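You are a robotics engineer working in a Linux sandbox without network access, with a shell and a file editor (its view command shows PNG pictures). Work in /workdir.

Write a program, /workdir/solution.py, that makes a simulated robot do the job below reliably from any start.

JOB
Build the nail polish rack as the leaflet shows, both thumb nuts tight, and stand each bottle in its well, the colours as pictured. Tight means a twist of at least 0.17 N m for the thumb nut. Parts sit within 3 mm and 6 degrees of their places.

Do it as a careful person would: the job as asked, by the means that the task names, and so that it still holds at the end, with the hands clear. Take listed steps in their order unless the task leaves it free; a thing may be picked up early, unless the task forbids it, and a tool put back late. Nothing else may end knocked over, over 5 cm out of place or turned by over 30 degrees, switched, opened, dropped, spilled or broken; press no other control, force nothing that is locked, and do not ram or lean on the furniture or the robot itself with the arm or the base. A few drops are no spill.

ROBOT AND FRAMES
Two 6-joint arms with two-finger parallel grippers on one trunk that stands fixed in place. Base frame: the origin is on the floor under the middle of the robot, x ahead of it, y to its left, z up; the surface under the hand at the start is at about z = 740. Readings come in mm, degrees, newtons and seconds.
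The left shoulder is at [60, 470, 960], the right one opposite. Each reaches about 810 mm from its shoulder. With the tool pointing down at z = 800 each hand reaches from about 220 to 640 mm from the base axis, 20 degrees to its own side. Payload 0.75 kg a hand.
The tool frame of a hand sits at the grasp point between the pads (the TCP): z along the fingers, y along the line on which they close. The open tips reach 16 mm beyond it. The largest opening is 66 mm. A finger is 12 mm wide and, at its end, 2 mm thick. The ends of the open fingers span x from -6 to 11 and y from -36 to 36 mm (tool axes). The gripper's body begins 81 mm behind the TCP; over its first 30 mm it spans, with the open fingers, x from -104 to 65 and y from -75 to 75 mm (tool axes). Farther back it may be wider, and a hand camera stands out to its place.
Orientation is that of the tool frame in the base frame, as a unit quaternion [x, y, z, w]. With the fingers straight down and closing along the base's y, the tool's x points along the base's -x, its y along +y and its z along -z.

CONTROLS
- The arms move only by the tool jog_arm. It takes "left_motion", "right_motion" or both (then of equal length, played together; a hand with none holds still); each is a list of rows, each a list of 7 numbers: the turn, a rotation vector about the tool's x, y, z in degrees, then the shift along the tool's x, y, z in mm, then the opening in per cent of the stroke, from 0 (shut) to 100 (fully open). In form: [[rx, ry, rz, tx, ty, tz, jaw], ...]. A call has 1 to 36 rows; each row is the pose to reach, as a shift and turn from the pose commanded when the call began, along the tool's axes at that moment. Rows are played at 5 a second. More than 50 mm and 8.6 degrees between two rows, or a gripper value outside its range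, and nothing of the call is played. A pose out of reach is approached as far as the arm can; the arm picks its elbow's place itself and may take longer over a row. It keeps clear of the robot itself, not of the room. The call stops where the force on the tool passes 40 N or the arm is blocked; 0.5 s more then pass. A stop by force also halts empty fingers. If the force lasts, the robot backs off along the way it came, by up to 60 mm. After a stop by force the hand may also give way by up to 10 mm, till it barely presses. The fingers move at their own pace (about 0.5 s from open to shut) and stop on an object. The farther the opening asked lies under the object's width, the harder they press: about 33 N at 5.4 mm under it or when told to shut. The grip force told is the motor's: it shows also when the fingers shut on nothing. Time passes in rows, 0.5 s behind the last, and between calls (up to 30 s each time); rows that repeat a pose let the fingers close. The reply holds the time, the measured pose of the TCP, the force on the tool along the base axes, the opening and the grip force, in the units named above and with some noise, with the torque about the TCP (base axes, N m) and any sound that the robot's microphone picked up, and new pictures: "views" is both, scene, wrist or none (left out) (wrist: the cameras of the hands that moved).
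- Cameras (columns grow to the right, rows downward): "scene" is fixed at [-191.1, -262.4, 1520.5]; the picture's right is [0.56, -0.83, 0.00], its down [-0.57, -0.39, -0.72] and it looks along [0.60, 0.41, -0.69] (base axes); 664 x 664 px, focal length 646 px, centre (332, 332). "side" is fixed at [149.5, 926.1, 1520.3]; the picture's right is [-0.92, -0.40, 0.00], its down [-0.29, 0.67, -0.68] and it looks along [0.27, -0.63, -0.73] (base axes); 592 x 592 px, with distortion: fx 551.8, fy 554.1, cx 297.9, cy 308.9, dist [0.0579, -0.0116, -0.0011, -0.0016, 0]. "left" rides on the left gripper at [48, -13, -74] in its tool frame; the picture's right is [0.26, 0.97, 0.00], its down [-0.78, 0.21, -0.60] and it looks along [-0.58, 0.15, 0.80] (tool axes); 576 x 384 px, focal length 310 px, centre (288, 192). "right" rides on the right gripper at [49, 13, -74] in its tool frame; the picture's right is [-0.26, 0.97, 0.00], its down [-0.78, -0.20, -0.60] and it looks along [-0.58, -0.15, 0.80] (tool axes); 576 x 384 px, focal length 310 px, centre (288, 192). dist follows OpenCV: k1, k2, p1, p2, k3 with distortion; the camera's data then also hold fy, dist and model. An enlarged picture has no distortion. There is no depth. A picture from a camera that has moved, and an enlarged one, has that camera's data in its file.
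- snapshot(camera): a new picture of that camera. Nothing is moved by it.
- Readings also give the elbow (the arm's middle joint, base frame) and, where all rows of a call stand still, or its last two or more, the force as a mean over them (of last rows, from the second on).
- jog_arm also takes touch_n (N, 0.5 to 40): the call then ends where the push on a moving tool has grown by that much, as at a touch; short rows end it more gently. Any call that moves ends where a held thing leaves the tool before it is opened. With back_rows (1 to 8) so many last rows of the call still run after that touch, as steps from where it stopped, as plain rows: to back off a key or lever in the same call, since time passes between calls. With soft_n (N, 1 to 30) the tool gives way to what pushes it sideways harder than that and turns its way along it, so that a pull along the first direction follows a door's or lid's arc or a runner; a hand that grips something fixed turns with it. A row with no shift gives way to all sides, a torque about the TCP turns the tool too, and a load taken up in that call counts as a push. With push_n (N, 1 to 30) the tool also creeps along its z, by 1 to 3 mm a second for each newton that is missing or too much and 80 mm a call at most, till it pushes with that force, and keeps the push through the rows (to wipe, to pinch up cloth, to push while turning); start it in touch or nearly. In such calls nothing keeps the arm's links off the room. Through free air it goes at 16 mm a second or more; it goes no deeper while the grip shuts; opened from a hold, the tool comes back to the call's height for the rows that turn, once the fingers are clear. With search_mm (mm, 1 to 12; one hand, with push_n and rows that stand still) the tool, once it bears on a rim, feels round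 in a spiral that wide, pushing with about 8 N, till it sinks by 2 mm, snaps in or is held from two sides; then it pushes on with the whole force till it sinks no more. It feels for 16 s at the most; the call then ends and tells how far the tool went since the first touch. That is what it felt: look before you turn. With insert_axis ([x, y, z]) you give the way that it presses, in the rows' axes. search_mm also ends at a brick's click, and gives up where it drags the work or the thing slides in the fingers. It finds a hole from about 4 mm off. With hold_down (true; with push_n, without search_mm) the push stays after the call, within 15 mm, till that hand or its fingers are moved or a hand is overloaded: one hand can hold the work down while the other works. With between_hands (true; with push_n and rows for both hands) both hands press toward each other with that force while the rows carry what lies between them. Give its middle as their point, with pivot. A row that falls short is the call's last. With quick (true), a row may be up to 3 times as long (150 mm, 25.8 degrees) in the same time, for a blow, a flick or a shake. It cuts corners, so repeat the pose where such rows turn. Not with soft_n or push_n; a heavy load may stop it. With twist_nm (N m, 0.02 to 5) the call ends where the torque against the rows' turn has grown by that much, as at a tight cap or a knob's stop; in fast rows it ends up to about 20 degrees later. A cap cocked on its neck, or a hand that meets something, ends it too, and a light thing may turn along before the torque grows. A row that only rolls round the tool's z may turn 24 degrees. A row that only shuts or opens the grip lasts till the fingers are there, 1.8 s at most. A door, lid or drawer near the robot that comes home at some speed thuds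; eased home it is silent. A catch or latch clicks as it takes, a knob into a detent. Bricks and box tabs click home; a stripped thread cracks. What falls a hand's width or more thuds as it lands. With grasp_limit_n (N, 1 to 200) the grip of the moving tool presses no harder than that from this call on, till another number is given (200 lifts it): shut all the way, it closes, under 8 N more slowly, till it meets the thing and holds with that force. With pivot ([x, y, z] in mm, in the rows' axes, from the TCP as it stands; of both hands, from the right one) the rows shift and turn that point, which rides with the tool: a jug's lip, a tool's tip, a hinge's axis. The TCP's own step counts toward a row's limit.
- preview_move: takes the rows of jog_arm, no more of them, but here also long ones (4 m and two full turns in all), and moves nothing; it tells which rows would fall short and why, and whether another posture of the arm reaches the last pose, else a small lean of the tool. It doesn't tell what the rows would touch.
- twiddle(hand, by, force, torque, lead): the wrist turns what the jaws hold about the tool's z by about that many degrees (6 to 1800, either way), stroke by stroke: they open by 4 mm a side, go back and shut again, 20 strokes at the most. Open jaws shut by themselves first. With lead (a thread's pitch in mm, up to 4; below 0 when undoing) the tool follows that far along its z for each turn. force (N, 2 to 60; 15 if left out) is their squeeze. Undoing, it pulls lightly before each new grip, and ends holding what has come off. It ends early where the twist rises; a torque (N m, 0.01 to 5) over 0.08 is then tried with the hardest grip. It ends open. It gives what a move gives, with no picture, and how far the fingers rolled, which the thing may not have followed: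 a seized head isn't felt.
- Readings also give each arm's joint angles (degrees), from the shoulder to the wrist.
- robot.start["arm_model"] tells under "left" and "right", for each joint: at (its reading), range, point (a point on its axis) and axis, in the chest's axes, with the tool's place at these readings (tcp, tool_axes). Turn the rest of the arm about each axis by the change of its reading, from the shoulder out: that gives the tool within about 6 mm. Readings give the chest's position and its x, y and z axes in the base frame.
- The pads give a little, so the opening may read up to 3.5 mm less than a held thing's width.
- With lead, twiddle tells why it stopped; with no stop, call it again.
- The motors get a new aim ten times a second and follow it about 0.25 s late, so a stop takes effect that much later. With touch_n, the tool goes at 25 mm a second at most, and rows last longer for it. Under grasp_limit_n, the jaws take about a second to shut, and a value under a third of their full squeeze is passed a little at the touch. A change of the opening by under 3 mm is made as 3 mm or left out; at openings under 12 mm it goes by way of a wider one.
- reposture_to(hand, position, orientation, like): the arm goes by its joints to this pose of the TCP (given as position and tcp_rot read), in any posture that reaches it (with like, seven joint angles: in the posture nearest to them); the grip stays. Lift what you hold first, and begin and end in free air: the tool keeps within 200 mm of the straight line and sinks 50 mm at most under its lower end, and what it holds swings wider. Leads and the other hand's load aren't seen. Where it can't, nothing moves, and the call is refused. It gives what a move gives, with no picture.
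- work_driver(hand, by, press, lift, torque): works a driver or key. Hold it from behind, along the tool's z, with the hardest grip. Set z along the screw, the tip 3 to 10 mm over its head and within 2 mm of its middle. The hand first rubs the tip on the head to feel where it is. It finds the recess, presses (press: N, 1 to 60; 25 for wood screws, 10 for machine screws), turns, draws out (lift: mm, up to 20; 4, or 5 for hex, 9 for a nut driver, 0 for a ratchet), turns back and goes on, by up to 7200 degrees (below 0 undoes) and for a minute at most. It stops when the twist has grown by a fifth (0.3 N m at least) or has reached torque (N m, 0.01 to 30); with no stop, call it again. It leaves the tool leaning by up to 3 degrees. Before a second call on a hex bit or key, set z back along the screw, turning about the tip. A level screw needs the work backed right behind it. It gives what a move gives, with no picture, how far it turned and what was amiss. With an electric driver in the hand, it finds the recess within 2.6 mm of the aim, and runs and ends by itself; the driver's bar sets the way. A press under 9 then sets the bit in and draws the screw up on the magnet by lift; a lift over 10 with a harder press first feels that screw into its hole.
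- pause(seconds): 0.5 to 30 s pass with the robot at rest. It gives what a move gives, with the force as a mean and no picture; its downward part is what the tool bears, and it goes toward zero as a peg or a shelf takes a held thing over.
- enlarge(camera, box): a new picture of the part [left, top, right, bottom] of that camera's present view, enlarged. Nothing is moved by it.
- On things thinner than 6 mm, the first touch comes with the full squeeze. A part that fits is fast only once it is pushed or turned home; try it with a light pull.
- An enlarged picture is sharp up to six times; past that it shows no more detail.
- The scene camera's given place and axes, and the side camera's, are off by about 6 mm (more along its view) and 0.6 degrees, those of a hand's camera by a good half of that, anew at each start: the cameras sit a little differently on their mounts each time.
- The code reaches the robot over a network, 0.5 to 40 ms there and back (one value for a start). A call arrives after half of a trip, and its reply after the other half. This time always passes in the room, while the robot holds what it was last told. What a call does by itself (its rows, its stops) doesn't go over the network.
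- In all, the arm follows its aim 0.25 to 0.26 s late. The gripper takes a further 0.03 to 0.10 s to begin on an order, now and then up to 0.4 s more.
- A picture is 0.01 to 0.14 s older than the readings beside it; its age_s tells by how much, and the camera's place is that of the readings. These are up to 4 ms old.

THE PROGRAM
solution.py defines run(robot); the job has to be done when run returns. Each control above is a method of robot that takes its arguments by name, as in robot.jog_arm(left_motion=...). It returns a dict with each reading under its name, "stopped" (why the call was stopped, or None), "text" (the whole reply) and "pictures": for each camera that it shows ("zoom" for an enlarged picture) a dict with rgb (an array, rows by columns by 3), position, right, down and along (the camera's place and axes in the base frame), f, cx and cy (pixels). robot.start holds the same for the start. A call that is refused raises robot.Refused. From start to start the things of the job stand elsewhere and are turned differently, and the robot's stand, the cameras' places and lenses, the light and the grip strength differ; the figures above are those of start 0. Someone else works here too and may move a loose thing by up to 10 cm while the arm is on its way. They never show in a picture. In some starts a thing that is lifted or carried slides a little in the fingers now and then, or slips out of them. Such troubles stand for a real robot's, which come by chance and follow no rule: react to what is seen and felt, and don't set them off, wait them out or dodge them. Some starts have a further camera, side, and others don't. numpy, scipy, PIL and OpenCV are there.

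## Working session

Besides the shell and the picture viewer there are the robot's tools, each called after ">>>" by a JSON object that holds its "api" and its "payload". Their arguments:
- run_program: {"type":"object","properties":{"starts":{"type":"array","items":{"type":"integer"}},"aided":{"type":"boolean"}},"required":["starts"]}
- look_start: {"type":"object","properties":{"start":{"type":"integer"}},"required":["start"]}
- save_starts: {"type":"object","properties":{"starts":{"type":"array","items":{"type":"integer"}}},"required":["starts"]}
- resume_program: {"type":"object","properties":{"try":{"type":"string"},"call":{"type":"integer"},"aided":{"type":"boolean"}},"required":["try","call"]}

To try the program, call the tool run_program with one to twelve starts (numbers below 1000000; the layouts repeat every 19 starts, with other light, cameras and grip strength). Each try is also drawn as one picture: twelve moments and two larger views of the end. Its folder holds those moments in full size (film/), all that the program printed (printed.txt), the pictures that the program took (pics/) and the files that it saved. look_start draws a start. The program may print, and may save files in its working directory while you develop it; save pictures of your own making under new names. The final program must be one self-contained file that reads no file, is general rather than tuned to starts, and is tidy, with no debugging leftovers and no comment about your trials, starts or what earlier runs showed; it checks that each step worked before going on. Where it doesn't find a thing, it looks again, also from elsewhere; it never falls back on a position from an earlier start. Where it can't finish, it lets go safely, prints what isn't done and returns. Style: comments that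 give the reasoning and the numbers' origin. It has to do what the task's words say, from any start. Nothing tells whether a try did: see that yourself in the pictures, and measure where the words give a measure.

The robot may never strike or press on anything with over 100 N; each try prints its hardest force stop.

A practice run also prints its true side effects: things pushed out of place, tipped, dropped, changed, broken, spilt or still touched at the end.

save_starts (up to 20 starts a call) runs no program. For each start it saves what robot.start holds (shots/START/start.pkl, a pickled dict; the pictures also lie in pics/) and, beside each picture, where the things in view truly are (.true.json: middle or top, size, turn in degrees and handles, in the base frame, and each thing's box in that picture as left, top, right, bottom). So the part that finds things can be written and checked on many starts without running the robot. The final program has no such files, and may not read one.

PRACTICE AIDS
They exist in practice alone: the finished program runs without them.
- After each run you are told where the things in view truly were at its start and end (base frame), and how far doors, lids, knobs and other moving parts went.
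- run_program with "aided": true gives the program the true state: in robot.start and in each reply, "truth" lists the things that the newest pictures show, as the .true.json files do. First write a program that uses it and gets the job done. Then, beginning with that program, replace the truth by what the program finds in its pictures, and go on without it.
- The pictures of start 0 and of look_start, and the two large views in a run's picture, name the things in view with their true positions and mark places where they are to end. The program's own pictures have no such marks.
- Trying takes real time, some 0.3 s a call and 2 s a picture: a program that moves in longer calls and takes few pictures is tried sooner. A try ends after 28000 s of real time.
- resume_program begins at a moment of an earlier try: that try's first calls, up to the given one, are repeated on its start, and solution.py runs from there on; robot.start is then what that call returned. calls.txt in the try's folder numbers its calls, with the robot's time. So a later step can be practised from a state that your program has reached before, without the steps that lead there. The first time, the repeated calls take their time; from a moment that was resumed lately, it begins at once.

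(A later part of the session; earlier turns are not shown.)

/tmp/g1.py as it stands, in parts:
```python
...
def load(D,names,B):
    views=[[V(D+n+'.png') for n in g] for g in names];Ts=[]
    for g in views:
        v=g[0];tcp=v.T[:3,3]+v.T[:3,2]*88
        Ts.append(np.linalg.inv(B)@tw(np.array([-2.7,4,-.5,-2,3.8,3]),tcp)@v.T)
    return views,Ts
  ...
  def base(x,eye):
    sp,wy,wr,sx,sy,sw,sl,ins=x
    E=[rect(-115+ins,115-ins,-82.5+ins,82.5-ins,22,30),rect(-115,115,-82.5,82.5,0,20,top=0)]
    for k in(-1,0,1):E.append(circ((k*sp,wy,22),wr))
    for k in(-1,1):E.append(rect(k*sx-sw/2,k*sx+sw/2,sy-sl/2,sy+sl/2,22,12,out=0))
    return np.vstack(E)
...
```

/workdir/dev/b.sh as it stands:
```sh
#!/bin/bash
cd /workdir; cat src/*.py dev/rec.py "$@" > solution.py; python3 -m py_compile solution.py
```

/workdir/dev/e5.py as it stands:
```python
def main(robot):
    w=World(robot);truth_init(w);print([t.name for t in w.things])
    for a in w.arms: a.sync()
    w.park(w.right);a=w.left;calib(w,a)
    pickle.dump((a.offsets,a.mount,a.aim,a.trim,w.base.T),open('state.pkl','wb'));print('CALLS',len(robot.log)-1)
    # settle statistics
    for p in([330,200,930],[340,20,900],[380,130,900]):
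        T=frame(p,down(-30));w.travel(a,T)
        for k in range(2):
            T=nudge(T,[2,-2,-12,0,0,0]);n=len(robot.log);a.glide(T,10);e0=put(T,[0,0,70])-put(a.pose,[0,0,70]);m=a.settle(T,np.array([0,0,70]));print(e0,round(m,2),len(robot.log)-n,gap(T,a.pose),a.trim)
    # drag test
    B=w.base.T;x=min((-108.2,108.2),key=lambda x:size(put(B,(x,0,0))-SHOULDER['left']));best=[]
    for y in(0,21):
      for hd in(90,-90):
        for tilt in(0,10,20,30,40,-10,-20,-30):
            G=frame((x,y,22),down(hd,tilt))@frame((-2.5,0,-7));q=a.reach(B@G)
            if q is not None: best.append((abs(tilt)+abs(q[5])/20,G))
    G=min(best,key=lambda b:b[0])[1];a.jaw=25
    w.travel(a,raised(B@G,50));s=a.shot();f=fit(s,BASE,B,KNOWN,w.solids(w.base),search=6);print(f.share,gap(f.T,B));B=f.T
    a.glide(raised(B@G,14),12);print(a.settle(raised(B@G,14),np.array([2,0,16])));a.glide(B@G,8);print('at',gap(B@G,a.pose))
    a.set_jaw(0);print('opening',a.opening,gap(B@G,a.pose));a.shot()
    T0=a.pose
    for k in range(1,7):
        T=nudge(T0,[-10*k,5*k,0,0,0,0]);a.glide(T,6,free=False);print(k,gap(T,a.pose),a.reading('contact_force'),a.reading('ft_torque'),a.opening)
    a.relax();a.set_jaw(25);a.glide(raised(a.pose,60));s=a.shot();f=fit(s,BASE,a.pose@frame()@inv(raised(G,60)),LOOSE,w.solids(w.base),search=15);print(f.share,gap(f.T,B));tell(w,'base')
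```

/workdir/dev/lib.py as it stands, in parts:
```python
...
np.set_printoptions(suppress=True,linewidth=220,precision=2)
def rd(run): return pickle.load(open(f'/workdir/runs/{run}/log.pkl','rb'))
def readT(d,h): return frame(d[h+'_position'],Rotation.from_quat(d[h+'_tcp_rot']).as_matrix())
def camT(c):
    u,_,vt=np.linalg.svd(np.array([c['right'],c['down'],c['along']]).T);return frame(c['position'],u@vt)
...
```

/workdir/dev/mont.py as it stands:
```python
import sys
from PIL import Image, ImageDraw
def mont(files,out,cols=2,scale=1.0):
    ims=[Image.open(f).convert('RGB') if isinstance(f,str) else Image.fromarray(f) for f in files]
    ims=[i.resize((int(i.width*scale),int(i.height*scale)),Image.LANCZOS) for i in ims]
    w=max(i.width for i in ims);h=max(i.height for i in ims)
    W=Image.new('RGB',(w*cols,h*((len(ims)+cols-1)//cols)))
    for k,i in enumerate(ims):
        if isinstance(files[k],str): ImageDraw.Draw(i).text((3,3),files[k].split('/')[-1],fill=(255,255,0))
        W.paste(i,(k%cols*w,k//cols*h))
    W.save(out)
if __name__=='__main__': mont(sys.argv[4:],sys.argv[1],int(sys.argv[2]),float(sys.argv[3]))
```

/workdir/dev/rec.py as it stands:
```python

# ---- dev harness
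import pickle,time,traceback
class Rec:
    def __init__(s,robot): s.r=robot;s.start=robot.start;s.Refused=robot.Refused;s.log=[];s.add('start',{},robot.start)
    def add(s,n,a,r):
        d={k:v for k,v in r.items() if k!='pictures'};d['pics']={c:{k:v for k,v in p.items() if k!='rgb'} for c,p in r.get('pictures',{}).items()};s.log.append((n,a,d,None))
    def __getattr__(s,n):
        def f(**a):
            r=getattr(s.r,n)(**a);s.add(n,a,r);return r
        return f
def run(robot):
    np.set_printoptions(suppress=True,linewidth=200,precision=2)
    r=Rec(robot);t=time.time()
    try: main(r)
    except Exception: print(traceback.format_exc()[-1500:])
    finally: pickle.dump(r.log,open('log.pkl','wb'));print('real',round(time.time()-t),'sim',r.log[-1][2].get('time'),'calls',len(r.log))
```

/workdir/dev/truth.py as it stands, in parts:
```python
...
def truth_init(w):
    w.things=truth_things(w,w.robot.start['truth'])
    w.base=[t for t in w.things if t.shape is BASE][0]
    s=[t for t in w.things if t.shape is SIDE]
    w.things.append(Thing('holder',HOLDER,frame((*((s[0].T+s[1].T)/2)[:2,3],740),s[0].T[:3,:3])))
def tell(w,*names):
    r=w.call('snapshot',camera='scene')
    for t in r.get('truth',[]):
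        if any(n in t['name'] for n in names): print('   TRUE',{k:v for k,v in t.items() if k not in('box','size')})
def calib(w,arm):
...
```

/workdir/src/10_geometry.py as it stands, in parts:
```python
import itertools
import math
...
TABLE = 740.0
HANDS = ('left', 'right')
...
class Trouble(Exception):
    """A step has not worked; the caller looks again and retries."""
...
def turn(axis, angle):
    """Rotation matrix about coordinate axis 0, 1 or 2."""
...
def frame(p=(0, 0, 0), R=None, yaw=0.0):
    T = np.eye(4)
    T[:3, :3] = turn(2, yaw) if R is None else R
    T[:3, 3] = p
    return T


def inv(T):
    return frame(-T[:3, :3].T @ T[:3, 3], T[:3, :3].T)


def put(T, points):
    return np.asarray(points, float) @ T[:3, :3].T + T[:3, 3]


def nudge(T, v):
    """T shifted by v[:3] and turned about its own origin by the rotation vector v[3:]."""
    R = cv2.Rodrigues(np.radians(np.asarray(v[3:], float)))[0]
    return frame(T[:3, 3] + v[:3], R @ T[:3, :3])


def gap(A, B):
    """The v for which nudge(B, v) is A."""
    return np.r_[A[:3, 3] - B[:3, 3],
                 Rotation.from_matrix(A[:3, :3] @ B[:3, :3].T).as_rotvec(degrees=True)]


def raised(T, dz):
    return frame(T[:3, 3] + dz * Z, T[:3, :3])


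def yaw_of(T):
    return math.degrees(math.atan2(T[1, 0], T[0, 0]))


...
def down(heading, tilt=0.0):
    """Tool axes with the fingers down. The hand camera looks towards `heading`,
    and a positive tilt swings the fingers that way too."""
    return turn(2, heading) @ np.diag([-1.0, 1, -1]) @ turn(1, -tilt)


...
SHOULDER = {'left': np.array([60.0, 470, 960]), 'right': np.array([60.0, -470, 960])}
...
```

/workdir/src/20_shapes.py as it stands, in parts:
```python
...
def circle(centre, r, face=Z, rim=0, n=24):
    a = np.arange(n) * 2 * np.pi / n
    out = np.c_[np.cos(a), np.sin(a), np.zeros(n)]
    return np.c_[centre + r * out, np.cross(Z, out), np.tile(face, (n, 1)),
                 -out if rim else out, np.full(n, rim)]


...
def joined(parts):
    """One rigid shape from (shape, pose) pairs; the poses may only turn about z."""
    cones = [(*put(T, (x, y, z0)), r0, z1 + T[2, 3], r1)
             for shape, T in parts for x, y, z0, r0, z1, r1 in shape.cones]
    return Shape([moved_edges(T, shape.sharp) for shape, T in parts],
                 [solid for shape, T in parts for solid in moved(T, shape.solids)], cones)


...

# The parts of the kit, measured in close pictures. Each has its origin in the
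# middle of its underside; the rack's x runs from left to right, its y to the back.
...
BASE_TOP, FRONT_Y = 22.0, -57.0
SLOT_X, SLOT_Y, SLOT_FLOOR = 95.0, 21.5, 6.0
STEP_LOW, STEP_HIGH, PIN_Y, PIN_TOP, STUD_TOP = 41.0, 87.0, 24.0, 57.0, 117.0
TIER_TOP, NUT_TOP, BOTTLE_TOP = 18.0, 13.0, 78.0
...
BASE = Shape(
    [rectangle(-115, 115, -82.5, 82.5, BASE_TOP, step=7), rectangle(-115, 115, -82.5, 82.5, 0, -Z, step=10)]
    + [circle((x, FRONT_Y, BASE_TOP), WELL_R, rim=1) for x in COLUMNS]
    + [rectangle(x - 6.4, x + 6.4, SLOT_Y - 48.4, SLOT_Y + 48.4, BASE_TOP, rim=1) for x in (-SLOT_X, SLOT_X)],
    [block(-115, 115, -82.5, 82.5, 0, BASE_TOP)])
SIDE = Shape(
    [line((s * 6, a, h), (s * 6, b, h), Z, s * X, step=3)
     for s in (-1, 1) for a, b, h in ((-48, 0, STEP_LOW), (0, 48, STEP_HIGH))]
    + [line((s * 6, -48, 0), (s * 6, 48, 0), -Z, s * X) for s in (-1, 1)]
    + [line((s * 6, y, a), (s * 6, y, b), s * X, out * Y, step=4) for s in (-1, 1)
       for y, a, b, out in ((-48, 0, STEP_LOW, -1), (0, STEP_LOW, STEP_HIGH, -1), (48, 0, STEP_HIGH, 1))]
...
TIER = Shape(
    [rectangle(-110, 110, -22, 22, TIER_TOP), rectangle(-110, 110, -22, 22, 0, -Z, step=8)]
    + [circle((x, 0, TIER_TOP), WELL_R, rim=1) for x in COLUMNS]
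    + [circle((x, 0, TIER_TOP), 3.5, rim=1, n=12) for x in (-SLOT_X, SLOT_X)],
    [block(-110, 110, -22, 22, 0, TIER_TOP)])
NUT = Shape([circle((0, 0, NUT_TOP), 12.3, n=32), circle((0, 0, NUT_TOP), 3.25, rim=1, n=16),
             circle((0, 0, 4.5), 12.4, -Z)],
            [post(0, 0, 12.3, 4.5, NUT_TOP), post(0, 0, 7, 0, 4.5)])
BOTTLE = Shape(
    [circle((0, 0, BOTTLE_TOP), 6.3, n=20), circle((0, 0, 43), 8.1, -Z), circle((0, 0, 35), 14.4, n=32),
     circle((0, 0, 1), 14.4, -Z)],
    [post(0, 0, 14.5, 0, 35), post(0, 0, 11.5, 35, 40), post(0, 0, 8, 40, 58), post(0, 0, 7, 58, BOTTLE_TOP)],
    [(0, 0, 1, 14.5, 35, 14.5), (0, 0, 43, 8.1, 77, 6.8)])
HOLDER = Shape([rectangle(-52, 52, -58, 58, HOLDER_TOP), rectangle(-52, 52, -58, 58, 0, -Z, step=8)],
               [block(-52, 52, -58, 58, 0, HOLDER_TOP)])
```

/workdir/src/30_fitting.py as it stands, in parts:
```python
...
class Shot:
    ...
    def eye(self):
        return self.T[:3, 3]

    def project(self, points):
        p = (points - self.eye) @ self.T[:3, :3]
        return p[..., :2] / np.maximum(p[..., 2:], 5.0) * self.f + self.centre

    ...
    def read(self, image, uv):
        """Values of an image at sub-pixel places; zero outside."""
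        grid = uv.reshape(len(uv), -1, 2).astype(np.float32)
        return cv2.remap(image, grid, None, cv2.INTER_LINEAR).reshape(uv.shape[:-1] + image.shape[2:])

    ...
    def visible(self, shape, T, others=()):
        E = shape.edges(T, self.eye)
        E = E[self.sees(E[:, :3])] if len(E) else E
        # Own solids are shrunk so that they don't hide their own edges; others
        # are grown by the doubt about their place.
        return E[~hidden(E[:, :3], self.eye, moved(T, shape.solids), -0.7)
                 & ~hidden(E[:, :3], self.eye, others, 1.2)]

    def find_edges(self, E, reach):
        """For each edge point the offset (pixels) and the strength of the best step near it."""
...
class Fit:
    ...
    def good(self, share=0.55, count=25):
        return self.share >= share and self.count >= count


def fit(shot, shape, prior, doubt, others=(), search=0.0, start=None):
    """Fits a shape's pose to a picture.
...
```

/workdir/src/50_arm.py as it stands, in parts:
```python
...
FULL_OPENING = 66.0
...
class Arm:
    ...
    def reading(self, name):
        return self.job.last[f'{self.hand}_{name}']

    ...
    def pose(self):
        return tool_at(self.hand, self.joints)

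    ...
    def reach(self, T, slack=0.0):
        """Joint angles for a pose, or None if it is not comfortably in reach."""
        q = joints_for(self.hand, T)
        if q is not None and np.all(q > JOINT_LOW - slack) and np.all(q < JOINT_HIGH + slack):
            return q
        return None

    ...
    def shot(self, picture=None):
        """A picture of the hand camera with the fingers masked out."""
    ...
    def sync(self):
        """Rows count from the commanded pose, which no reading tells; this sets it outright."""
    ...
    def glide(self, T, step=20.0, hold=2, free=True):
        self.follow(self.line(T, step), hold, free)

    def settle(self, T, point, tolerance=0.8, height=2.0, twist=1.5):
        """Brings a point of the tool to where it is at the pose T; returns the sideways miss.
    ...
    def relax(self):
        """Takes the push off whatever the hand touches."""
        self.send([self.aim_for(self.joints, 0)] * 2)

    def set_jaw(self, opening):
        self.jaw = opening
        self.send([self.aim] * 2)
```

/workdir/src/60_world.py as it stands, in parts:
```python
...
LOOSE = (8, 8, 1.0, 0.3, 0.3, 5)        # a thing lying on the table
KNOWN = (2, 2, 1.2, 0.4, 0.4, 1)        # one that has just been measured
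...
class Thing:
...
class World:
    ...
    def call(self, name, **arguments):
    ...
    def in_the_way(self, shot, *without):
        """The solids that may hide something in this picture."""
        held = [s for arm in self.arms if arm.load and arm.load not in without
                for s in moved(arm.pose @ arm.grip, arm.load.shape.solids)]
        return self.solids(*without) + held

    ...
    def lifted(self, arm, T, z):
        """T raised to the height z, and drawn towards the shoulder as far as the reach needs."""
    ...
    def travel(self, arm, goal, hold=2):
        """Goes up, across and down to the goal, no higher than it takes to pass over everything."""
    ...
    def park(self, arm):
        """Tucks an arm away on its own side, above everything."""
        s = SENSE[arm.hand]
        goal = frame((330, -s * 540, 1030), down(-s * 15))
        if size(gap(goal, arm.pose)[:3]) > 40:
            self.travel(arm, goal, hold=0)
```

>>> {"api": "run_program", "payload": {"starts": [9], "aided": true}}

```text
start 9: the program ran to its end; ended at 81 s after 57 calls; force stops 0; side effects: none; picture: runs/010_start9/film.png
truly, at the start (base frame, mm): rack base middle [430.0, -10.0, 751.0], turned -80.0 degrees; stepped rack side middle [518.0, 236.0, 804.0], turned -84.0 degrees; rack tier middle [396.0, 325.0, 749.0], turned 12.0 degrees; stepped rack side middle [525.0, 170.0, 804.0], turned -84.0 degrees; rack tier middle [495.0, 500.0, 749.0], turned -33.0 degrees; red nail polish middle [367.0, -175.0, 779.0], turned 126.0 degrees; pink nail polish middle [249.0, -219.0, 779.0], turned 158.0 degrees; white nail polish middle [569.0, -237.0, 779.0], turned -77.0 degrees; orange nail polish middle [461.0, -293.0, 779.0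], turned -38.0 degrees; yellow nail polish middle [462.0, -510.0, 779.0], turned -113.0 degrees; green nail polish middle [575.0, -419.0, 779.0], turned -5.0 degrees; blue nail polish middle [334.0, -339.0, 779.0], turned 29.0 degrees; purple nail polish middle [279.0, 20.0, 779.0], turned -107.0 degrees; black nail polish middle [314.0, -258.0, 779.0], turned -79.0 degrees; thumb nut middle [609.0, 53.0, 746.0], turned 89.0 degrees; thumb nut middle [319.0, 246.0, 746.0], turned 125.0 degrees
truly, at the end (base frame, mm): rack base middle [381.0, 19.0, 751.0], turned -76.0 degrees; stepped rack side middle [518.0, 236.0, 804.0], turned -84.0 degrees; rack tier middle [396.0, 325.0, 749.0], turned 12.0 degrees; stepped rack side middle [525.0, 170.0, 804.0], turned -84.0 degrees; rack tier middle [495.0, 500.0, 749.0], turned -33.0 degrees; red nail polish middle [367.0, -175.0, 779.0], turned 126.0 degrees; pink nail polish middle [249.0, -219.0, 779.0], turned 158.0 degrees; white nail polish middle [569.0, -237.0, 779.0], turned -77.0 degrees; orange nail polish middle [461.0, -293.0, 779.0], turned -38.0 degrees; yellow nail polish middle [462.0, -510.0, 779.0], turned -113.0 degrees; green nail polish middle [575.0, -419.0, 779.0], turned -5.0 degrees; blue nail polish middle [334.0, -339.0, 779.0], turned 29.0 degrees; purple nail polish middle [279.0, 20.0, 779.0], turned -107.0 degrees; black nail polish middle [314.0, -258.0, 779.0], turned -79.0 degrees; thumb nut middle [609.0, 53.0, 746.0], turned 89.0 degrees; thumb nut middle [319.0, 246.0, 746.0], turned 125.0 degrees
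['rack base', 'stepped rack side', 'rack tier', 'stepped rack side', 'rack tier', 'red bottle', 'pink bottle', 'white bottle', 'orange bottle', 'yellow bottle', 'green bottle', 'blue bottle', 'purple bottle', 'black bottle', 'thumb nut', 'thumb nut', 'holder']
cal left 1.0 236 [ 9.3  -6.62 -1.87  0.11 -2.41  0.06]
cal left 0.97 175 [-0.43  0.99  0.51  0.47 -0.28  0.05]
cal left 0.98 196 [-0.28 -0.7  -0.2   0.06 -0.45  0.05]
cal left 0.91 232 [ 0.72 -1.56  0.38  0.15 -0.27 -0.08]
cal left 0.94 170 [ 0.3  -0.17  0.14 -0.12  0.17  0.02]
[ 0.   -0.55  0.51  2.4   0.94 -0.36] [ 1.35  2.09 -1.26 -0.07  0.45  0.14] [417.81 -17.09] -80.65748644788799
CALLS 13
[0.27 0.98 1.73] 0.53 4 [ 0.3   0.02  1.4  -0.26 -0.11  0.09] [ 0.04 -0.02 -0.22  0.01 -0.12  0.01]
[-1.49  0.34  0.33] 0.59 4 [-0.48  0.5   0.27 -0.07 -0.05  0.15] [ 0.11 -0.14 -0.08  0.28  0.23  0.01]
[ 1.11  1.53 -1.  ] 0.76 5 [ 0.19  0.79  1.36 -0.05 -0.02 -0.07] [ 0.15  0.27 -0.43  0.1   0.04  0.1 ]
[ 0.81  0.97 -2.45] 0.9 7 [-0.31  0.73 -2.8   0.08  0.02  0.  ] [ 0.01  0.45 -0.12  0.01 -0.4  -0.1 ]
[-1.08  0.73 -0.31] 0.69 2 [-0.59  0.17 -0.21  0.11  0.02  0.16] [ 0.03  0.04  0.21  0.01 -0.1   0.05]
[ 0.89 -1.37  0.9 ] 0.33 2 [ 0.41  0.07  1.27  0.15  0.17 -0.04] [ 0.03  0.09  0.02  0.01  0.03 -0.13]
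0.9782608695652174 [0.59 0.69 0.19 0.01 0.   0.08]
0.6044664523946398
at [ 0.86 -0.58  0.6  -0.26 -0.21 -0.03]
opening 13.5 [ 0.85 -0.22  0.75 -0.24 -0.2  -0.01]
1 [-2.04  1.05 -0.05  0.14  0.11 -0.71] [7.9, -6.5, -3.0] [0.03, -0.02, 0.24] 13.5
2 [-2.79  0.79 -0.05  0.27  0.21 -0.99] [6.9, -5.3, -2.6] [0.09, 0.01, 0.34] 13.5
3 [-3.42  0.65 -0.08  0.39  0.36 -1.07] [7.7, -5.0, -2.9] [0.06, -0.04, 0.29] 13.5
4 [-3.61  0.59 -0.02  0.39  0.1  -1.31] [6.9, -5.3, -1.4] [0.02, 0.09, 0.33] 13.5
5 [-4.48  0.86 -0.06  0.29  0.21 -1.16] [5.7, -5.3, -5.0] [-0.2, -0.01, 0.31] 13.8
6 [-3.9   0.75 -0.15  0.35  0.05 -1.31] [6.3, -4.7, -2.9] [0.02, 0.1, 0.36] 13.8
0.9583333333333334 [-47.05  30.13  -0.82   0.16   0.29   3.98]
   TRUE {'name': 'rack base', 'centre': [381.0, 19.0, 751.0], 'yaw': -76.0, 'tilt': 0, 'foot_top_z': [740.0, 762.0]}
real 93 sim None calls 58
```

```bash
cd /workdir; head -c 2200 runs/010_start9/printed.txt
```

```text
['rack base', 'stepped rack side', 'rack tier', 'stepped rack side', 'rack tier', 'red bottle', 'pink bottle', 'white bottle', 'orange bottle', 'yellow bottle', 'green bottle', 'blue bottle', 'purple bottle', 'black bottle', 'thumb nut', 'thumb nut', 'holder']
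cal left 1.0 236 [ 9.3  -6.62 -1.87  0.11 -2.41  0.06]
cal left 0.97 175 [-0.43  0.99  0.51  0.47 -0.28  0.05]
cal left 0.98 196 [-0.28 -0.7  -0.2   0.06 -0.45  0.05]
cal left 0.91 232 [ 0.72 -1.56  0.38  0.15 -0.27 -0.08]
cal left 0.94 170 [ 0.3  -0.17  0.14 -0.12  0.17  0.02]
[ 0.   -0.55  0.51  2.4   0.94 -0.36] [ 1.35  2.09 -1.26 -0.07  0.45  0.14] [417.81 -17.09] -80.65748644788799
CALLS 13
[0.27 0.98 1.73] 0.53 4 [ 0.3   0.02  1.4  -0.26 -0.11  0.09] [ 0.04 -0.02 -0.22  0.01 -0.12  0.01]
[-1.49  0.34  0.33] 0.59 4 [-0.48  0.5   0.27 -0.07 -0.05  0.15] [ 0.11 -0.14 -0.08  0.28  0.23  0.01]
[ 1.11  1.53 -1.  ] 0.76 5 [ 0.19  0.79  1.36 -0.05 -0.02 -0.07] [ 0.15  0.27 -0.43  0.1   0.04  0.1 ]
[ 0.81  0.97 -2.45] 0.9 7 [-0.31  0.73 -2.8   0.08  0.02  0.  ] [ 0.01  0.45 -0.12  0.01 -0.4  -0.1 ]
[-1.08  0.73 -0.31] 0.69 2 [-0.59  0.17 -0.21  0.11  0.02  0.16] [ 0.03  0.04  0.21  0.01 -0.1   0.05]
[ 0.89 -1.37  0.9 ] 0.33 2 [ 0.41  0.07  1.27  0.15  0.17 -0.04] [ 0.03  0.09  0.02  0.01  0.03 -0.13]
0.9782608695652174 [0.59 0.69 0.19 0.01 0.   0.08]
0.6044664523946398
at [ 0.86 -0.58  0.6  -0.26 -0.21 -0.03]
opening 13.5 [ 0.85 -0.22  0.75 -0.24 -0.2  -0.01]
1 [-2.04  1.05 -0.05  0.14  0.11 -0.71] [7.9, -6.5, -3.0] [0.03, -0.02, 0.24] 13.5
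2 [-2.79  0.79 -0.05  0.27  0.21 -0.99] [6.9, -5.3, -2.6] [0.09, 0.01, 0.34] 13.5
3 [-3.42  0.65 -0.08  0.39  0.36 -1.07] [7.7, -5.0, -2.9] [0.06, -0.04, 0.29] 13.5
4 [-3.61  0.59 -0.02  0.39  0.1  -1.31] [6.9, -5.3, -1.4] [0.02, 0.09, 0.33] 13.5
5 [-4.48  0.86 -0.06  0.29  0.21 -1.16] [5.7, -5.3, -5.0] [-0.2, -0.01, 0.31] 13.8
6 [-3.9   0.75 -0.15  0.35  0.05 -1.31] [6.3, -4.7, -2.9] [0.02, 0.1, 0.36] 13.8
0.9583333333333334 [-47.05  30.13  -0.82   0.16   0.29   3.98]
   TRUE {'name': 'rack base', 'centre': [381.0, 19.0, 751.0], 'yaw': -76.0, 'tilt': 0, 'foot_top_z': [740.0, 762.0]}
real 93 sim None calls 58
```

```bash
cd /workdir; python3 - <<'E'
s=open('src/30_fitting.py').read()
s=s.replace('''    def project(self, points):''','''    def seen_from(self, T):
        """The same picture with its camera's pose given in the frame T."""
        other = copy.copy(self)
        other.T = inv(T) @ self.T
        return other

    def project(self, points):''')
open('src/30_fitting.py','w').write(s)
s=open('src/10_geometry.py').read()
s=s.replace('import itertools','import copy\nimport itertools');open('src/10_geometry.py','w').write(s)
E
cat > src/70_handling.py <<'E'


# ------------------------------------------------- picking up and putting down

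PAD = np.array([2.0, 0, 7])  # the middle of the pads, in the tool frame
# For each shape: the point between the pads, the width there, and the opening to come with.
# Bottles are taken by the cap, which leaves room beside their neighbours in the rack.
HOLDS = {BOTTLE: ((0, 0, 62), 14.5, 40), NUT: ((0, 0, 12.5), 25, 48),
         SIDE: ((0, 18, 66), 12, 36), TIER: ((0, 0, 12.5), 44, FULL_OPENING)}


def hold_at(point, heading, tilt):
    return frame(point, down(heading, tilt)) @ frame(-PAD)


def holds(shape):
    """The tool poses, in the thing's frame, that can hold it, with their tilts; upright ones first."""
    headings = {SIDE: (90, -90), TIER: (0, 180)}.get(shape, range(0, 360, 15))
    tilts = (0, 10, -10, 20, -20, 30, -30) + ((38, 46, 54, 60, 66) if shape in (NUT, BOTTLE) else ())
    return [(hold_at(HOLDS[shape][0], heading, tilt), tilt) for tilt in tilts for heading in headings]


def poses_like(thing, T):
    """The poses that are as good as T by the thing's symmetry."""
    turns = range(0, 360, 15) if thing.is_round else (0, 180) if thing.shape is TIER else (0,)
    return [T @ frame(yaw=angle) for angle in turns]


class Handling(World):
    def strain(self, arm, tool, opening, solids):
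        """How awkward it is to come down to a tool pose; infinite if it can't be done."""
        q, above = arm.reach(tool), arm.reach(raised(tool, 35), slack=2)
        if q is None or above is None:
            return math.inf
        balls = arm.balls(q, opening)
        if (balls[:, 2] - balls[:, 3] - 0.3 * balls[:, 3]).min() < TABLE:
            return math.inf
        room = min(self.room(arm, q, opening, solids), self.room(arm, above, opening, solids))
        if room < 2.5:
            return math.inf
        return 3 * max(0, 12 - room) + abs(q[5]) / 15 + abs(q[3]) / 10 + max(0, 42 - q[2]) / 2

    def best_drop(self, arm, thing, hold, target):
        """The least strain of putting a thing down with this hold, and the pose that gives it."""
        solids = self.solids(thing)
        opening = HOLDS[thing.shape][1] + 12
        return min(((self.strain(arm, T @ hold, opening, solids), T) for T in poses_like(thing, target)),
                   key=lambda option: option[0])

    def best_hold(self, arm, thing, target, most_tilt=90):
        """The cost and the hold for taking a thing from where it is to the target."""
        best, drops, solids = (math.inf, None), {}, self.solids(thing)
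        for hold, tilt in holds(thing.shape):
            if abs(tilt) > min(most_tilt, best[0]):
                break
            cost = abs(tilt) + self.strain(arm, thing.T @ hold, HOLDS[thing.shape][2], solids)
            if cost < best[0] and target is not None:
                key = tilt if thing.is_round else hold.tobytes()
                if key not in drops:
                    drops[key] = self.best_drop(arm, thing, hold, target)[0]
                cost += drops[key]
            if cost < best[0]:
                best = cost, hold
        return best

    def measure(self, shot, thing, search=10):
        """Refines the pose of a thing that stands loose; False if it isn't there."""
        others = self.in_the_way(shot, thing)
        found = fit(shot, thing.shape, thing.T, LOOSE, others, search)
        self.debug(shot, thing.shape, found, others, thing.T)
        if not found.good(0.55, 20):
            return False
        thing.T = frame(found.T[:3, 3], yaw=0 if thing.is_round else yaw_of(found.T))
        return True

    def measure_grip(self, shot):
        """Refines how the load lies in the fingers; it can only slide and swing between the pads."""
        arm = shot.arm
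        view, shape = shot.seen_from(shot.tool), arm.load.shape
        pads = frame(put(inv(arm.grip), PAD), arm.grip[:3, :3].T)
        found = fit(view, shape, arm.grip, (3, 1, 3, 0.8, 3, 0.8))
        self.debug(view, shape, found, (), arm.grip)
        if found.good(0.5, 15):
            arm.grip = found.T

    def pick(self, arm, thing, hold):
        _, width, arm.jaw = HOLDS[thing.shape]
        top = max(T[2, 3] + half[2] for T, half, _ in thing.solids)
        clear = top + 26 - (thing.T @ hold)[2, 3]  # the fingertips 10 mm over the thing
        self.travel(arm, self.lifted(arm, thing.T @ hold, (thing.T @ hold)[2, 3] + clear + 12), hold=3)
        if not self.measure(arm.shot(), thing):
            raise Trouble(f'the {thing.name} is not where it was')
        tool = thing.T @ hold
        arm.glide(raised(tool, 12), 12)
        arm.glide(tool, 6)
        arm.settle(tool, PAD, 1.2, 1.5, 1.0)
        arm.set_jaw(0)
        print('opening', arm.opening, gap(tool, arm.pose))
        if not width - 4 < arm.opening < width + 2.5:
            arm.set_jaw(HOLDS[thing.shape][2])
            raise Trouble(f'the fingers have missed the {thing.name}')
        arm.load, arm.grip = thing, inv(arm.pose) @ thing.T
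        arm.grip[1, 3] -= put(arm.grip, HOLDS[thing.shape][0])[1]  # the pads have centred it
        arm.glide(raised(arm.pose, 25), 8, free=False)

    def let_go(self, arm):
        thing = arm.load
        arm.relax()
        thing.T = arm.pose @ arm.grip
        arm.set_jaw(min(FULL_OPENING, HOLDS[thing.shape][1] + 14))
        arm.load = arm.grip = None
        top = max(T[2, 3] + half[2] for T, half, _ in thing.solids)
        arm.glide(self.lifted(arm, arm.pose, top + 34), 12, free=False)

    def debug(self, shot, shape, found, others, prior):
        print('   fit', round(found.share, 2), found.count, gap(found.T, prior))
        dbg(shot, [(shape, found.T, others)])
E
cat >> dev/truth.py <<'E'
_n=[0]
def dbg(shot,items,z=1.5):
    im=((shot.rgb/255.)**.75*255).astype(np.uint8);im=cv2.resize(im,None,fx=z,fy=z,interpolation=cv2.INTER_CUBIC)
    for it in items:
        E=shot.visible(*it)
        if len(E)==0: continue
        uv,n,o,s=shot.find_edges(E,2)
        for p,ok in zip(uv,(abs(o)<1)&(s>3.5)):
            cv2.circle(im,tuple(int(a) for a in np.round(((p+.5)*z-.5)*8)),7,(0,255,0) if ok else (255,0,0),-1,cv2.LINE_AA,3)
    _n[0]+=1;cv2.imwrite(f'd{_n[0]:03d}.jpg',im[...,::-1]);print('   pic',_n[0])
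E
cat > dev/e6.py <<'E'
def rack(w): return joined([(BASE,np.eye(4))]+[(t.shape,t.seat) for t in w.things if t.seat is not None and not t.is_round])
def look(w,a):
    s=a.shot();built=[t for t in w.things if t.seat is not None and not t.is_round]
    if a.load: w.measure_grip(s)
    o=w.in_the_way(s,w.base,*built);f=fit(s,rack(w),w.base.T,KNOWN,o,search=4);w.debug(s,rack(w),f,o,w.base.T)
    if f.good(): w.base.T=f.T
    for t in w.things:
        if t.seat is not None: t.T=w.base.T@t.seat
    return s
def main(robot):
    w=Handling(robot);truth_init(w)
    for a in w.arms: a.sync()
    w.park(w.right);a=w.left;calib(w,a)
    sides=[t for t in w.things if t.shape is SIDE]
    for side,x,hd in zip(sides,(95,-95),(90,-90)):
        seat=frame((x,SLOT_Y,SLOT_FLOOR));hold=hold_at(HOLDS[SIDE][0],hd,0)
        print(w.strain(a,side.T@hold,36,w.solids(side)),w.best_drop(a,side,hold,w.base.T@seat)[0])
        w.pick(a,side,hold)
        w.travel(a,raised(w.base.T@seat@inv(a.grip),36),hold=3);look(w,a)
        S=w.base.T@seat;sx,sy=np.sign(put(inv(S),SHOULDER['left'])[:2]);c=np.array([6*sx,48*sy,0])
        def at(ix,iy,h,al,be):
            R=turn(0,-sy*al)@turn(1,sx*be)
            return S@frame((sx*(6.4-ix),sy*(48.4-iy),BASE_TOP-SLOT_FLOOR+h),R)@frame(-c)@inv(a.grip)
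        a.glide(at(2.2,3,5,4,6),8);print('settle',a.settle(at(2.2,3,5,4,6),put(a.grip,c),.9,1.5,.5));look(w,a);S=w.base.T@seat
        for P in((2.2,3,-3.5,4,6),(-1.2,-1.2,-5,4,6),(-.3,-1.2,-6,4,0),(0,-.8,-8,0,0),(.4,.4,-20,0,0)):
            a.glide(at(*P),3,hold=1,free=False);print(P,gap(a.pose,at(*P)),put(inv(S)@a.pose@a.grip,c)-c,a.reading('contact_force'))
        print('seat',gap(a.pose@a.grip,S));w.let_go(a);side.seat=seat;look(w,a);tell(w,'side','base')
    pickle.dump((a.offsets,a.mount,a.aim,a.trim,[(t.name,t.T,t.seat) for t in w.things]),open('state.pkl','wb'));print('CALLS',len(robot.log)-1)
E
dev/b.sh dev/truth.py dev/e6.py
```

```text
(no output)
```

>>> {"api": "run_program", "payload": {"starts": [0], "aided": true}}

```text
start 0: the program ran to its end; ended at 107 s after 57 calls; force stops 0; side effects: none; picture: runs/011_start0/film.png
truly, at the start (base frame, mm): rack base middle [346.0, 21.0, 751.0], turned 7.0 degrees; stepped rack side middle [362.0, 339.0, 804.0], turned -107.0 degrees; rack tier middle [432.0, 644.0, 749.0], turned 16.0 degrees; stepped rack side middle [342.0, 276.0, 804.0], turned -107.0 degrees; rack tier middle [461.0, 505.0, 749.0], turned -166.0 degrees; red nail polish middle [475.0, -173.0, 779.0], turned -106.0 degrees; pink nail polish middle [378.0, -121.0, 779.0], turned 0.0 degrees; white nail polish middle [237.0, 217.0, 779.0], turned 38.0 degrees; orange nail polish middle [336.0, -194.0, 779.0], turned 9.0 degrees; yellow nail polish middle [431.0, -241.0, 779.0], turned 22.0 degrees; green nail polish middle [595.0, -163.0, 779.0], turned 95.0 degrees; blue nail polish middle [458.0, -118.0, 779.0], turned 22.0 degrees; purple nail polish middle [538.0, -57.0, 779.0], turned 121.0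 degrees; black nail polish middle [587.0, 47.0, 779.0], turned -43.0 degrees; thumb nut middle [398.0, 158.0, 746.0], turned 147.0 degrees; thumb nut middle [350.0, 159.0, 746.0], turned 74.0 degrees
truly, at the end (base frame, mm): rack base middle [346.0, 21.0, 751.0], turned 7.0 degrees; stepped rack side middle [438.0, 53.0, 808.0], turned 6.0 degrees; rack tier middle [432.0, 644.0, 749.0], turned 16.0 degrees; stepped rack side middle [249.0, 31.0, 808.0], turned 6.0 degrees; rack tier middle [461.0, 505.0, 749.0], turned -166.0 degrees; red nail polish middle [475.0, -173.0, 779.0], turned -106.0 degrees; pink nail polish middle [378.0, -121.0, 779.0], turned 0.0 degrees; white nail polish middle [237.0, 217.0, 779.0], turned 38.0 degrees; orange nail polish middle [336.0, -194.0, 779.0], turned 9.0 degrees; yellow nail polish middle [431.0, -241.0, 779.0], turned 22.0 degrees; green nail polish middle [595.0, -163.0, 779.0], turned 95.0 degrees; blue nail polish middle [458.0, -118.0, 779.0], turned 22.0 degrees; purple nail polish middle [538.0, -57.0, 779.0], turned 121.0 degrees; black nail polish middle [587.0, 47.0, 779.0], turned -43.0 degrees; thumb nut middle [398.0, 158.0, 746.0], turned 147.0 degrees; thumb nut middle [350.0, 159.0, 746.0], turned 74.0 degrees
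83519671
   fit 0.86 76 [ 0.64 -0.09 -0.1   0.19  0.75 -0.03]
   pic 4
   fit 1.0 9 [ 0.22  0.03  0.01 -0.    0.    0.03]
   pic 5
(2.2, 3, -3.5, 4, 6) [ 0.67 -0.82  3.11 -0.41 -0.13 -0.23] [ 2.57 -4.05 15.44] [-4.0, 4.4, -0.3]
(-1.2, -1.2, -5, 4, 6) [ 1.11 -0.43  2.11 -0.02 -0.19 -0.22] [-0.22  0.97 13.1 ] [5.6, -4.8, -1.9]
(-0.3, -1.2, -6, 4, 0) [ 0.08 -0.    2.51 -0.18 -0.42 -0.09] [-0.07  1.3  12.38] [-4.6, 4.3, -0.3]
(0, -0.8, -8, 0, 0) [-0.29  0.44  3.64 -0.24 -0.16  0.07] [-0.51  1.33 11.5 ] [-4.8, 5.6, -0.9]
(0.4, 0.4, -20, 0, 0) [ 0.31  0.58  8.31 -0.37 -0.16  0.01] [0.53 0.04 4.11] [-6.4, 10.4, 6.8]
seat [ 0.52  0.11  4.45 -0.37 -0.16  0.01]
   fit 0.8 163 [ 0.49 -0.62  0.82 -0.59 -0.21 -0.1 ]
   pic 6
   TRUE {'name': 'rack base', 'centre': [346.0, 21.0, 751.0], 'yaw': 7.0, 'tilt': 0, 'foot_top_z': [740.0, 762.0]}
   TRUE {'name': 'stepped rack side', 'centre': [438.0, 53.0, 808.0], 'yaw': 7.0, 'tilt': 0, 'foot_top_z': [750.0, 867.0]}
   TRUE {'name': 'stepped rack side', 'centre': [342.0, 276.0, 804.0], 'yaw': -107.0, 'tilt': 0, 'foot_top_z': [746.0, 863.0]}
10.883085945383165 1.0881558186399996
   fit 0.93 146 [-4.94 -4.79 -0.82 -0.14 -0.26 -0.77]
   pic 7
opening 11.0 [-0.34  0.25  1.06 -0.11  0.01  0.12]
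   fit 0.84 80 [ 0.8  -0.74 -1.82  0.84  0.75 -0.41]
   pic 8
   fit 0.79 56 [-1.01  0.59 -0.62  0.03  0.21 -0.1 ]
   pic 9
settle 0.6630275361155814
   fit 0.83 79 [0.2  0.02 0.57 0.07 0.55 0.24]
   pic 10
   fit 0.8 79 [-0.07 -0.1  -0.61  0.38 -0.03 -0.13]
   pic 11
(2.2, 3, -3.5, 4, 6) [-0.15 -1.35  2.6  -0.07  0.08 -0.08] [ 1.44 -4.01 15.06] [-1.3, -1.1, 7.4]
(-1.2, -1.2, -5, 4, 6) [ 1.13 -1.99  2.68 -0.39 -0.23 -0.07] [-0.43 -1.04 13.49] [2.8, -7.6, -1.4]
(-0.3, -1.2, -6, 4, 0) [ 0.01 -1.97  2.56 -0.58 -0.18 -0.14] [-0.7  -1.11 12.27] [-1.5, 2.0, 0.5]
(0, -0.8, -8, 0, 0) [ 0.17 -0.99  1.37 -0.41  0.07 -0.04] [-0.46 -0.29  9.16] [-1.6, 3.4, -0.1]
(0.4, 0.4, -20, 0, 0) [ 0.48 -0.67  8.39 -0.43 -0.06 -0.01] [ 0.43 -1.28  4.16] [-2.6, 5.7, 14.5]
seat [ 0.55 -1.21  4.53 -0.43 -0.06 -0.01]
   fit 0.71 237 [-0.32  0.72  0.36  0.75  0.65  0.08]
   pic 12
   TRUE {'name': 'rack base', 'centre': [346.0, 21.0, 751.0], 'yaw': 7.0, 'tilt': 0, 'foot_top_z': [740.0, 762.0]}
   TRUE {'name': 'stepped rack side', 'centre': [438.0, 53.0, 808.0], 'yaw': 6.0, 'tilt': 0, 'foot_top_z': [750.0, 867.0]}
   TRUE {'name': 'stepped rack side', 'centre': [249.0, 31.0, 808.0], 'yaw': 6.0, 'tilt': 0, 'foot_top_z': [750.0, 867.0]}
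CALLS 57
real 149 sim None calls 58
```

```bash
cd /workdir; python3 dev/mont.py /tmp/m.png 3 0.68 runs/011_start0/d00{1,2,3,4,6,7,8,9}.jpg runs/011_start0/d012.jpg; sed -n 7,16p runs/011_start0/printed.txt
```

```text
0.4054140194328139 9.608875309734008
   fit 0.88 88 [-2.31 -5.69  0.32 -0.19 -0.07 -0.53]
   pic 1
opening 11.0 [-0.24  0.31  0.88 -0.09 -0.08  0.08]
   fit 0.85 74 [-1.23  0.43 -0.05 -0.3  -0.57 -0.1 ]
   pic 2
   fit 0.98 59 [ 0.4   0.03  0.28 -0.04 -0.08  0.08]
   pic 3
settle 0.5235162983519671
   fit 0.86 76 [ 0.64 -0.09 -0.1   0.19  0.75 -0.03]
```

View /tmp/m.png

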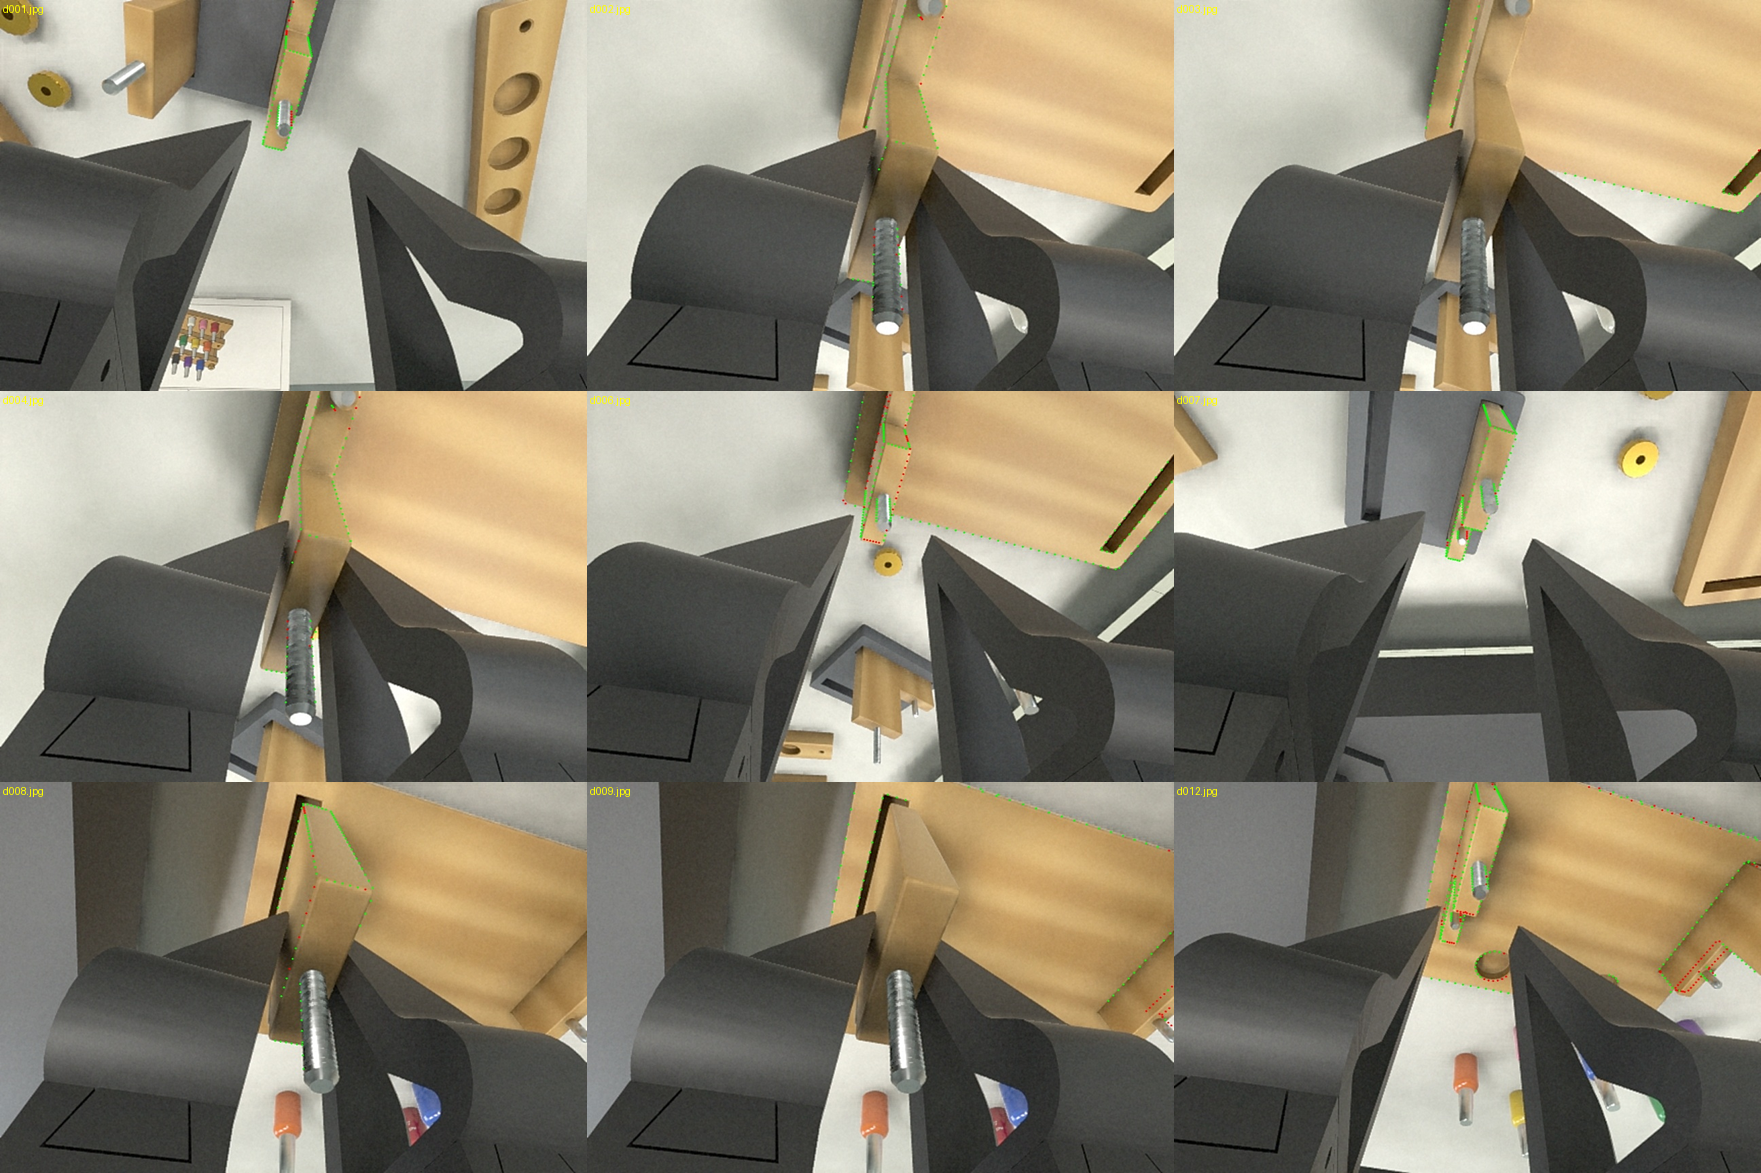

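```bash
cd /workdir; sed -i 's/SLOT_X, SLOT_Y, SLOT_FLOOR = 95.0, 21.5, 6.0/SLOT_X, SLOT_Y, SLOT_FLOOR = 95.0, 21.5, 10.0/' src/20_shapes.py; tail -4 runs/011_start0/calls.txt
cat >> dev/truth.py <<'E'
SHAPES=[BASE,SIDE,TIER,NUT,BOTTLE,HOLDER]
def save_state(w,name='state'):
    n=len(w.robot.log)-1+getattr(w,'call0',0)
    arms=[{k:v for k,v in a.__dict__.items() if k not in('job','load')}|{'load':w.things.index(a.load) if a.load else None} for a in w.arms]
    th=[{**t.__dict__,'shape':SHAPES.index(t.shape)} for t in w.things]
    rest={k:v for k,v in w.__dict__.items() if isinstance(v,(int,float,str,np.ndarray,tuple))}
    pickle.dump((n,arms,th,rest),open(f'{name}.pkl','wb'));print('STATE',name,n)
def load_state(cls,robot,f):
    n,arms,th,rest=pickle.load(open('/workdir/runs/'+f,'rb'))
    robot.start=robot.pause(seconds=.5);robot.start['pictures']={h:dict(position=(0,0,0),right=X,down=Y,along=Z) for h in HANDS}
    w=cls(robot);w.__dict__.update(rest);w.call0=n;w.things=[]
    for d in th: t=Thing(d['name'],None,None);t.__dict__.update(d);t.shape=SHAPES[d['shape']];w.things.append(t)
    w.base=[t for t in w.things if t.shape is BASE][0]
    for a,d in zip(w.arms,arms): a.__dict__.update(d);a.load=None if d['load'] is None else w.things[d['load']]
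    return w
def rack(w): return joined([(BASE,np.eye(4))]+[(t.shape,t.seat) for t in w.things if t.seat is not None and not t.is_round])
def look(w,a):
    s=a.shot();built=[t for t in w.things if t.seat is not None and not t.is_round]
    if a.load: w.measure_grip(s)
    o=w.in_the_way(s,w.base,*built);f=fit(s,rack(w),w.base.T,KNOWN,o,search=4);w.debug(s,rack(w),f,o,w.base.T)
    if f.good(): w.base.T=f.T
    for t in w.things:
        if t.seat is not None: t.T=w.base.T@t.seat
    return s
E
python3 - <<'E'
exec(open('/workdir/dev/lib.py').read())
off,mount,aim,trim,th=pickle.load(open('runs/011_start0/state.pkl','rb'))
L=rd('011_start0');d=L[0][2];G={h:inv(readT(d,h))@camT(d['pics'][h]) for h in HANDS}
arms=[dict(offsets=off,mount=mount,given_mount=G['left'],aim=aim,trim=trim,jaw=26.,aim_known=True,load=None,grip=None),dict(offsets=np.zeros(6),mount=G['right'],given_mount=G['right'],aim=readT(L[-3][2],'right'),aim_known=False,load=None,grip=None)]
idx=lambda n:0 if 'base' in n else 1 if 'side' in n else 2 if 'tier' in n else 3 if 'nut' in n else 4 if 'bottle' in n else 5
pickle.dump((57,arms,[dict(name=n,T=T,seat=None if s is None else raised(s,4),shape=idx(n)) for n,T,s in th],{}),open('runs/011_start0/s.pkl','wb'))
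E
cat > dev/e7.py <<'E'
def main(robot):
    w=load_state(Handling,robot,'011_start0/s.pkl');a=w.left
    tiers=[t for t in w.things if t.shape is TIER]
    for tier,y,z,rise in zip(tiers,(-PIN_Y,PIN_Y),(STEP_LOW,STEP_HIGH),(16,30)):
        seat=frame((0,SLOT_Y+y,SLOT_FLOOR+z));cost,hold=w.best_hold(a,tier,w.base.T@seat);print(cost)
        w.pick(a,tier,hold)
        T=w.best_drop(a,tier,inv(a.grip),w.base.T@seat)[1];seat=inv(w.base.T)@T
        w.travel(a,nudge(raised(T@inv(a.grip),rise+25),np.r_[w.base.T[:3,1]*(-8 if y<0 else 0),0,0,0]),hold=3);look(w,a)
        at=lambda h:raised(w.base.T@seat@inv(a.grip),h)
        a.glide(at(rise+4),8);look(w,a);print('settle',a.settle(at(rise+4),a.grip[:3,3],.8,1.5,.35))
        for h in(rise-6,-3):
            a.glide(at(h),3,hold=1,free=False);print(h,gap(a.pose,at(0)),a.reading('contact_force'))
        w.let_go(a);tier.seat=seat;look(w,a);tell(w,'tier','base')
    save_state(w,'s1')
    nut=[t for t in w.things if t.shape is NUT][0]
    seat=frame((-95,SLOT_Y+PIN_Y,SLOT_FLOOR+STEP_HIGH+TIER_TOP));cost,hold=w.best_hold(a,nut,w.base.T@seat,0);print(cost)
    w.pick(a,nut,hold)
    T=w.best_drop(a,nut,inv(a.grip),w.base.T@seat)[1];seat=inv(w.base.T)@T;at=lambda h:raised(w.base.T@seat@inv(a.grip),h)
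    w.travel(a,at(12+30),hold=3);look(w,a);a.glide(at(12+4),8);look(w,a);print('settle',a.settle(at(12+4),a.grip[:3,3],.6,1.5))
    a.glide(at(12-4),2,free=False);print(gap(a.pose,at(0)),a.reading('contact_force'),a.grip[:3,3]);tell(w,'nut');save_state(w,'s2')
    for k in range(4):
        r=w.call('twiddle',hand='left',by=720 if k==0 else 1800,force=15,torque=.25,lead=1.0);print(r['time'],r['stopped'],{k:v for k,v in r.items() if not k.startswith(('left','right','chest','text','truth','pic'))},r['text'][-300:]);print(gap(a.pose,at(0)),a.opening);tell(w,'nut','base')
E
dev/b.sh dev/truth.py dev/e7.py
```

```text
54 104.0 s jog_arm
55 106.3 s jog_arm
56 106.3 s snapshot
57 106.5 s snapshot
```

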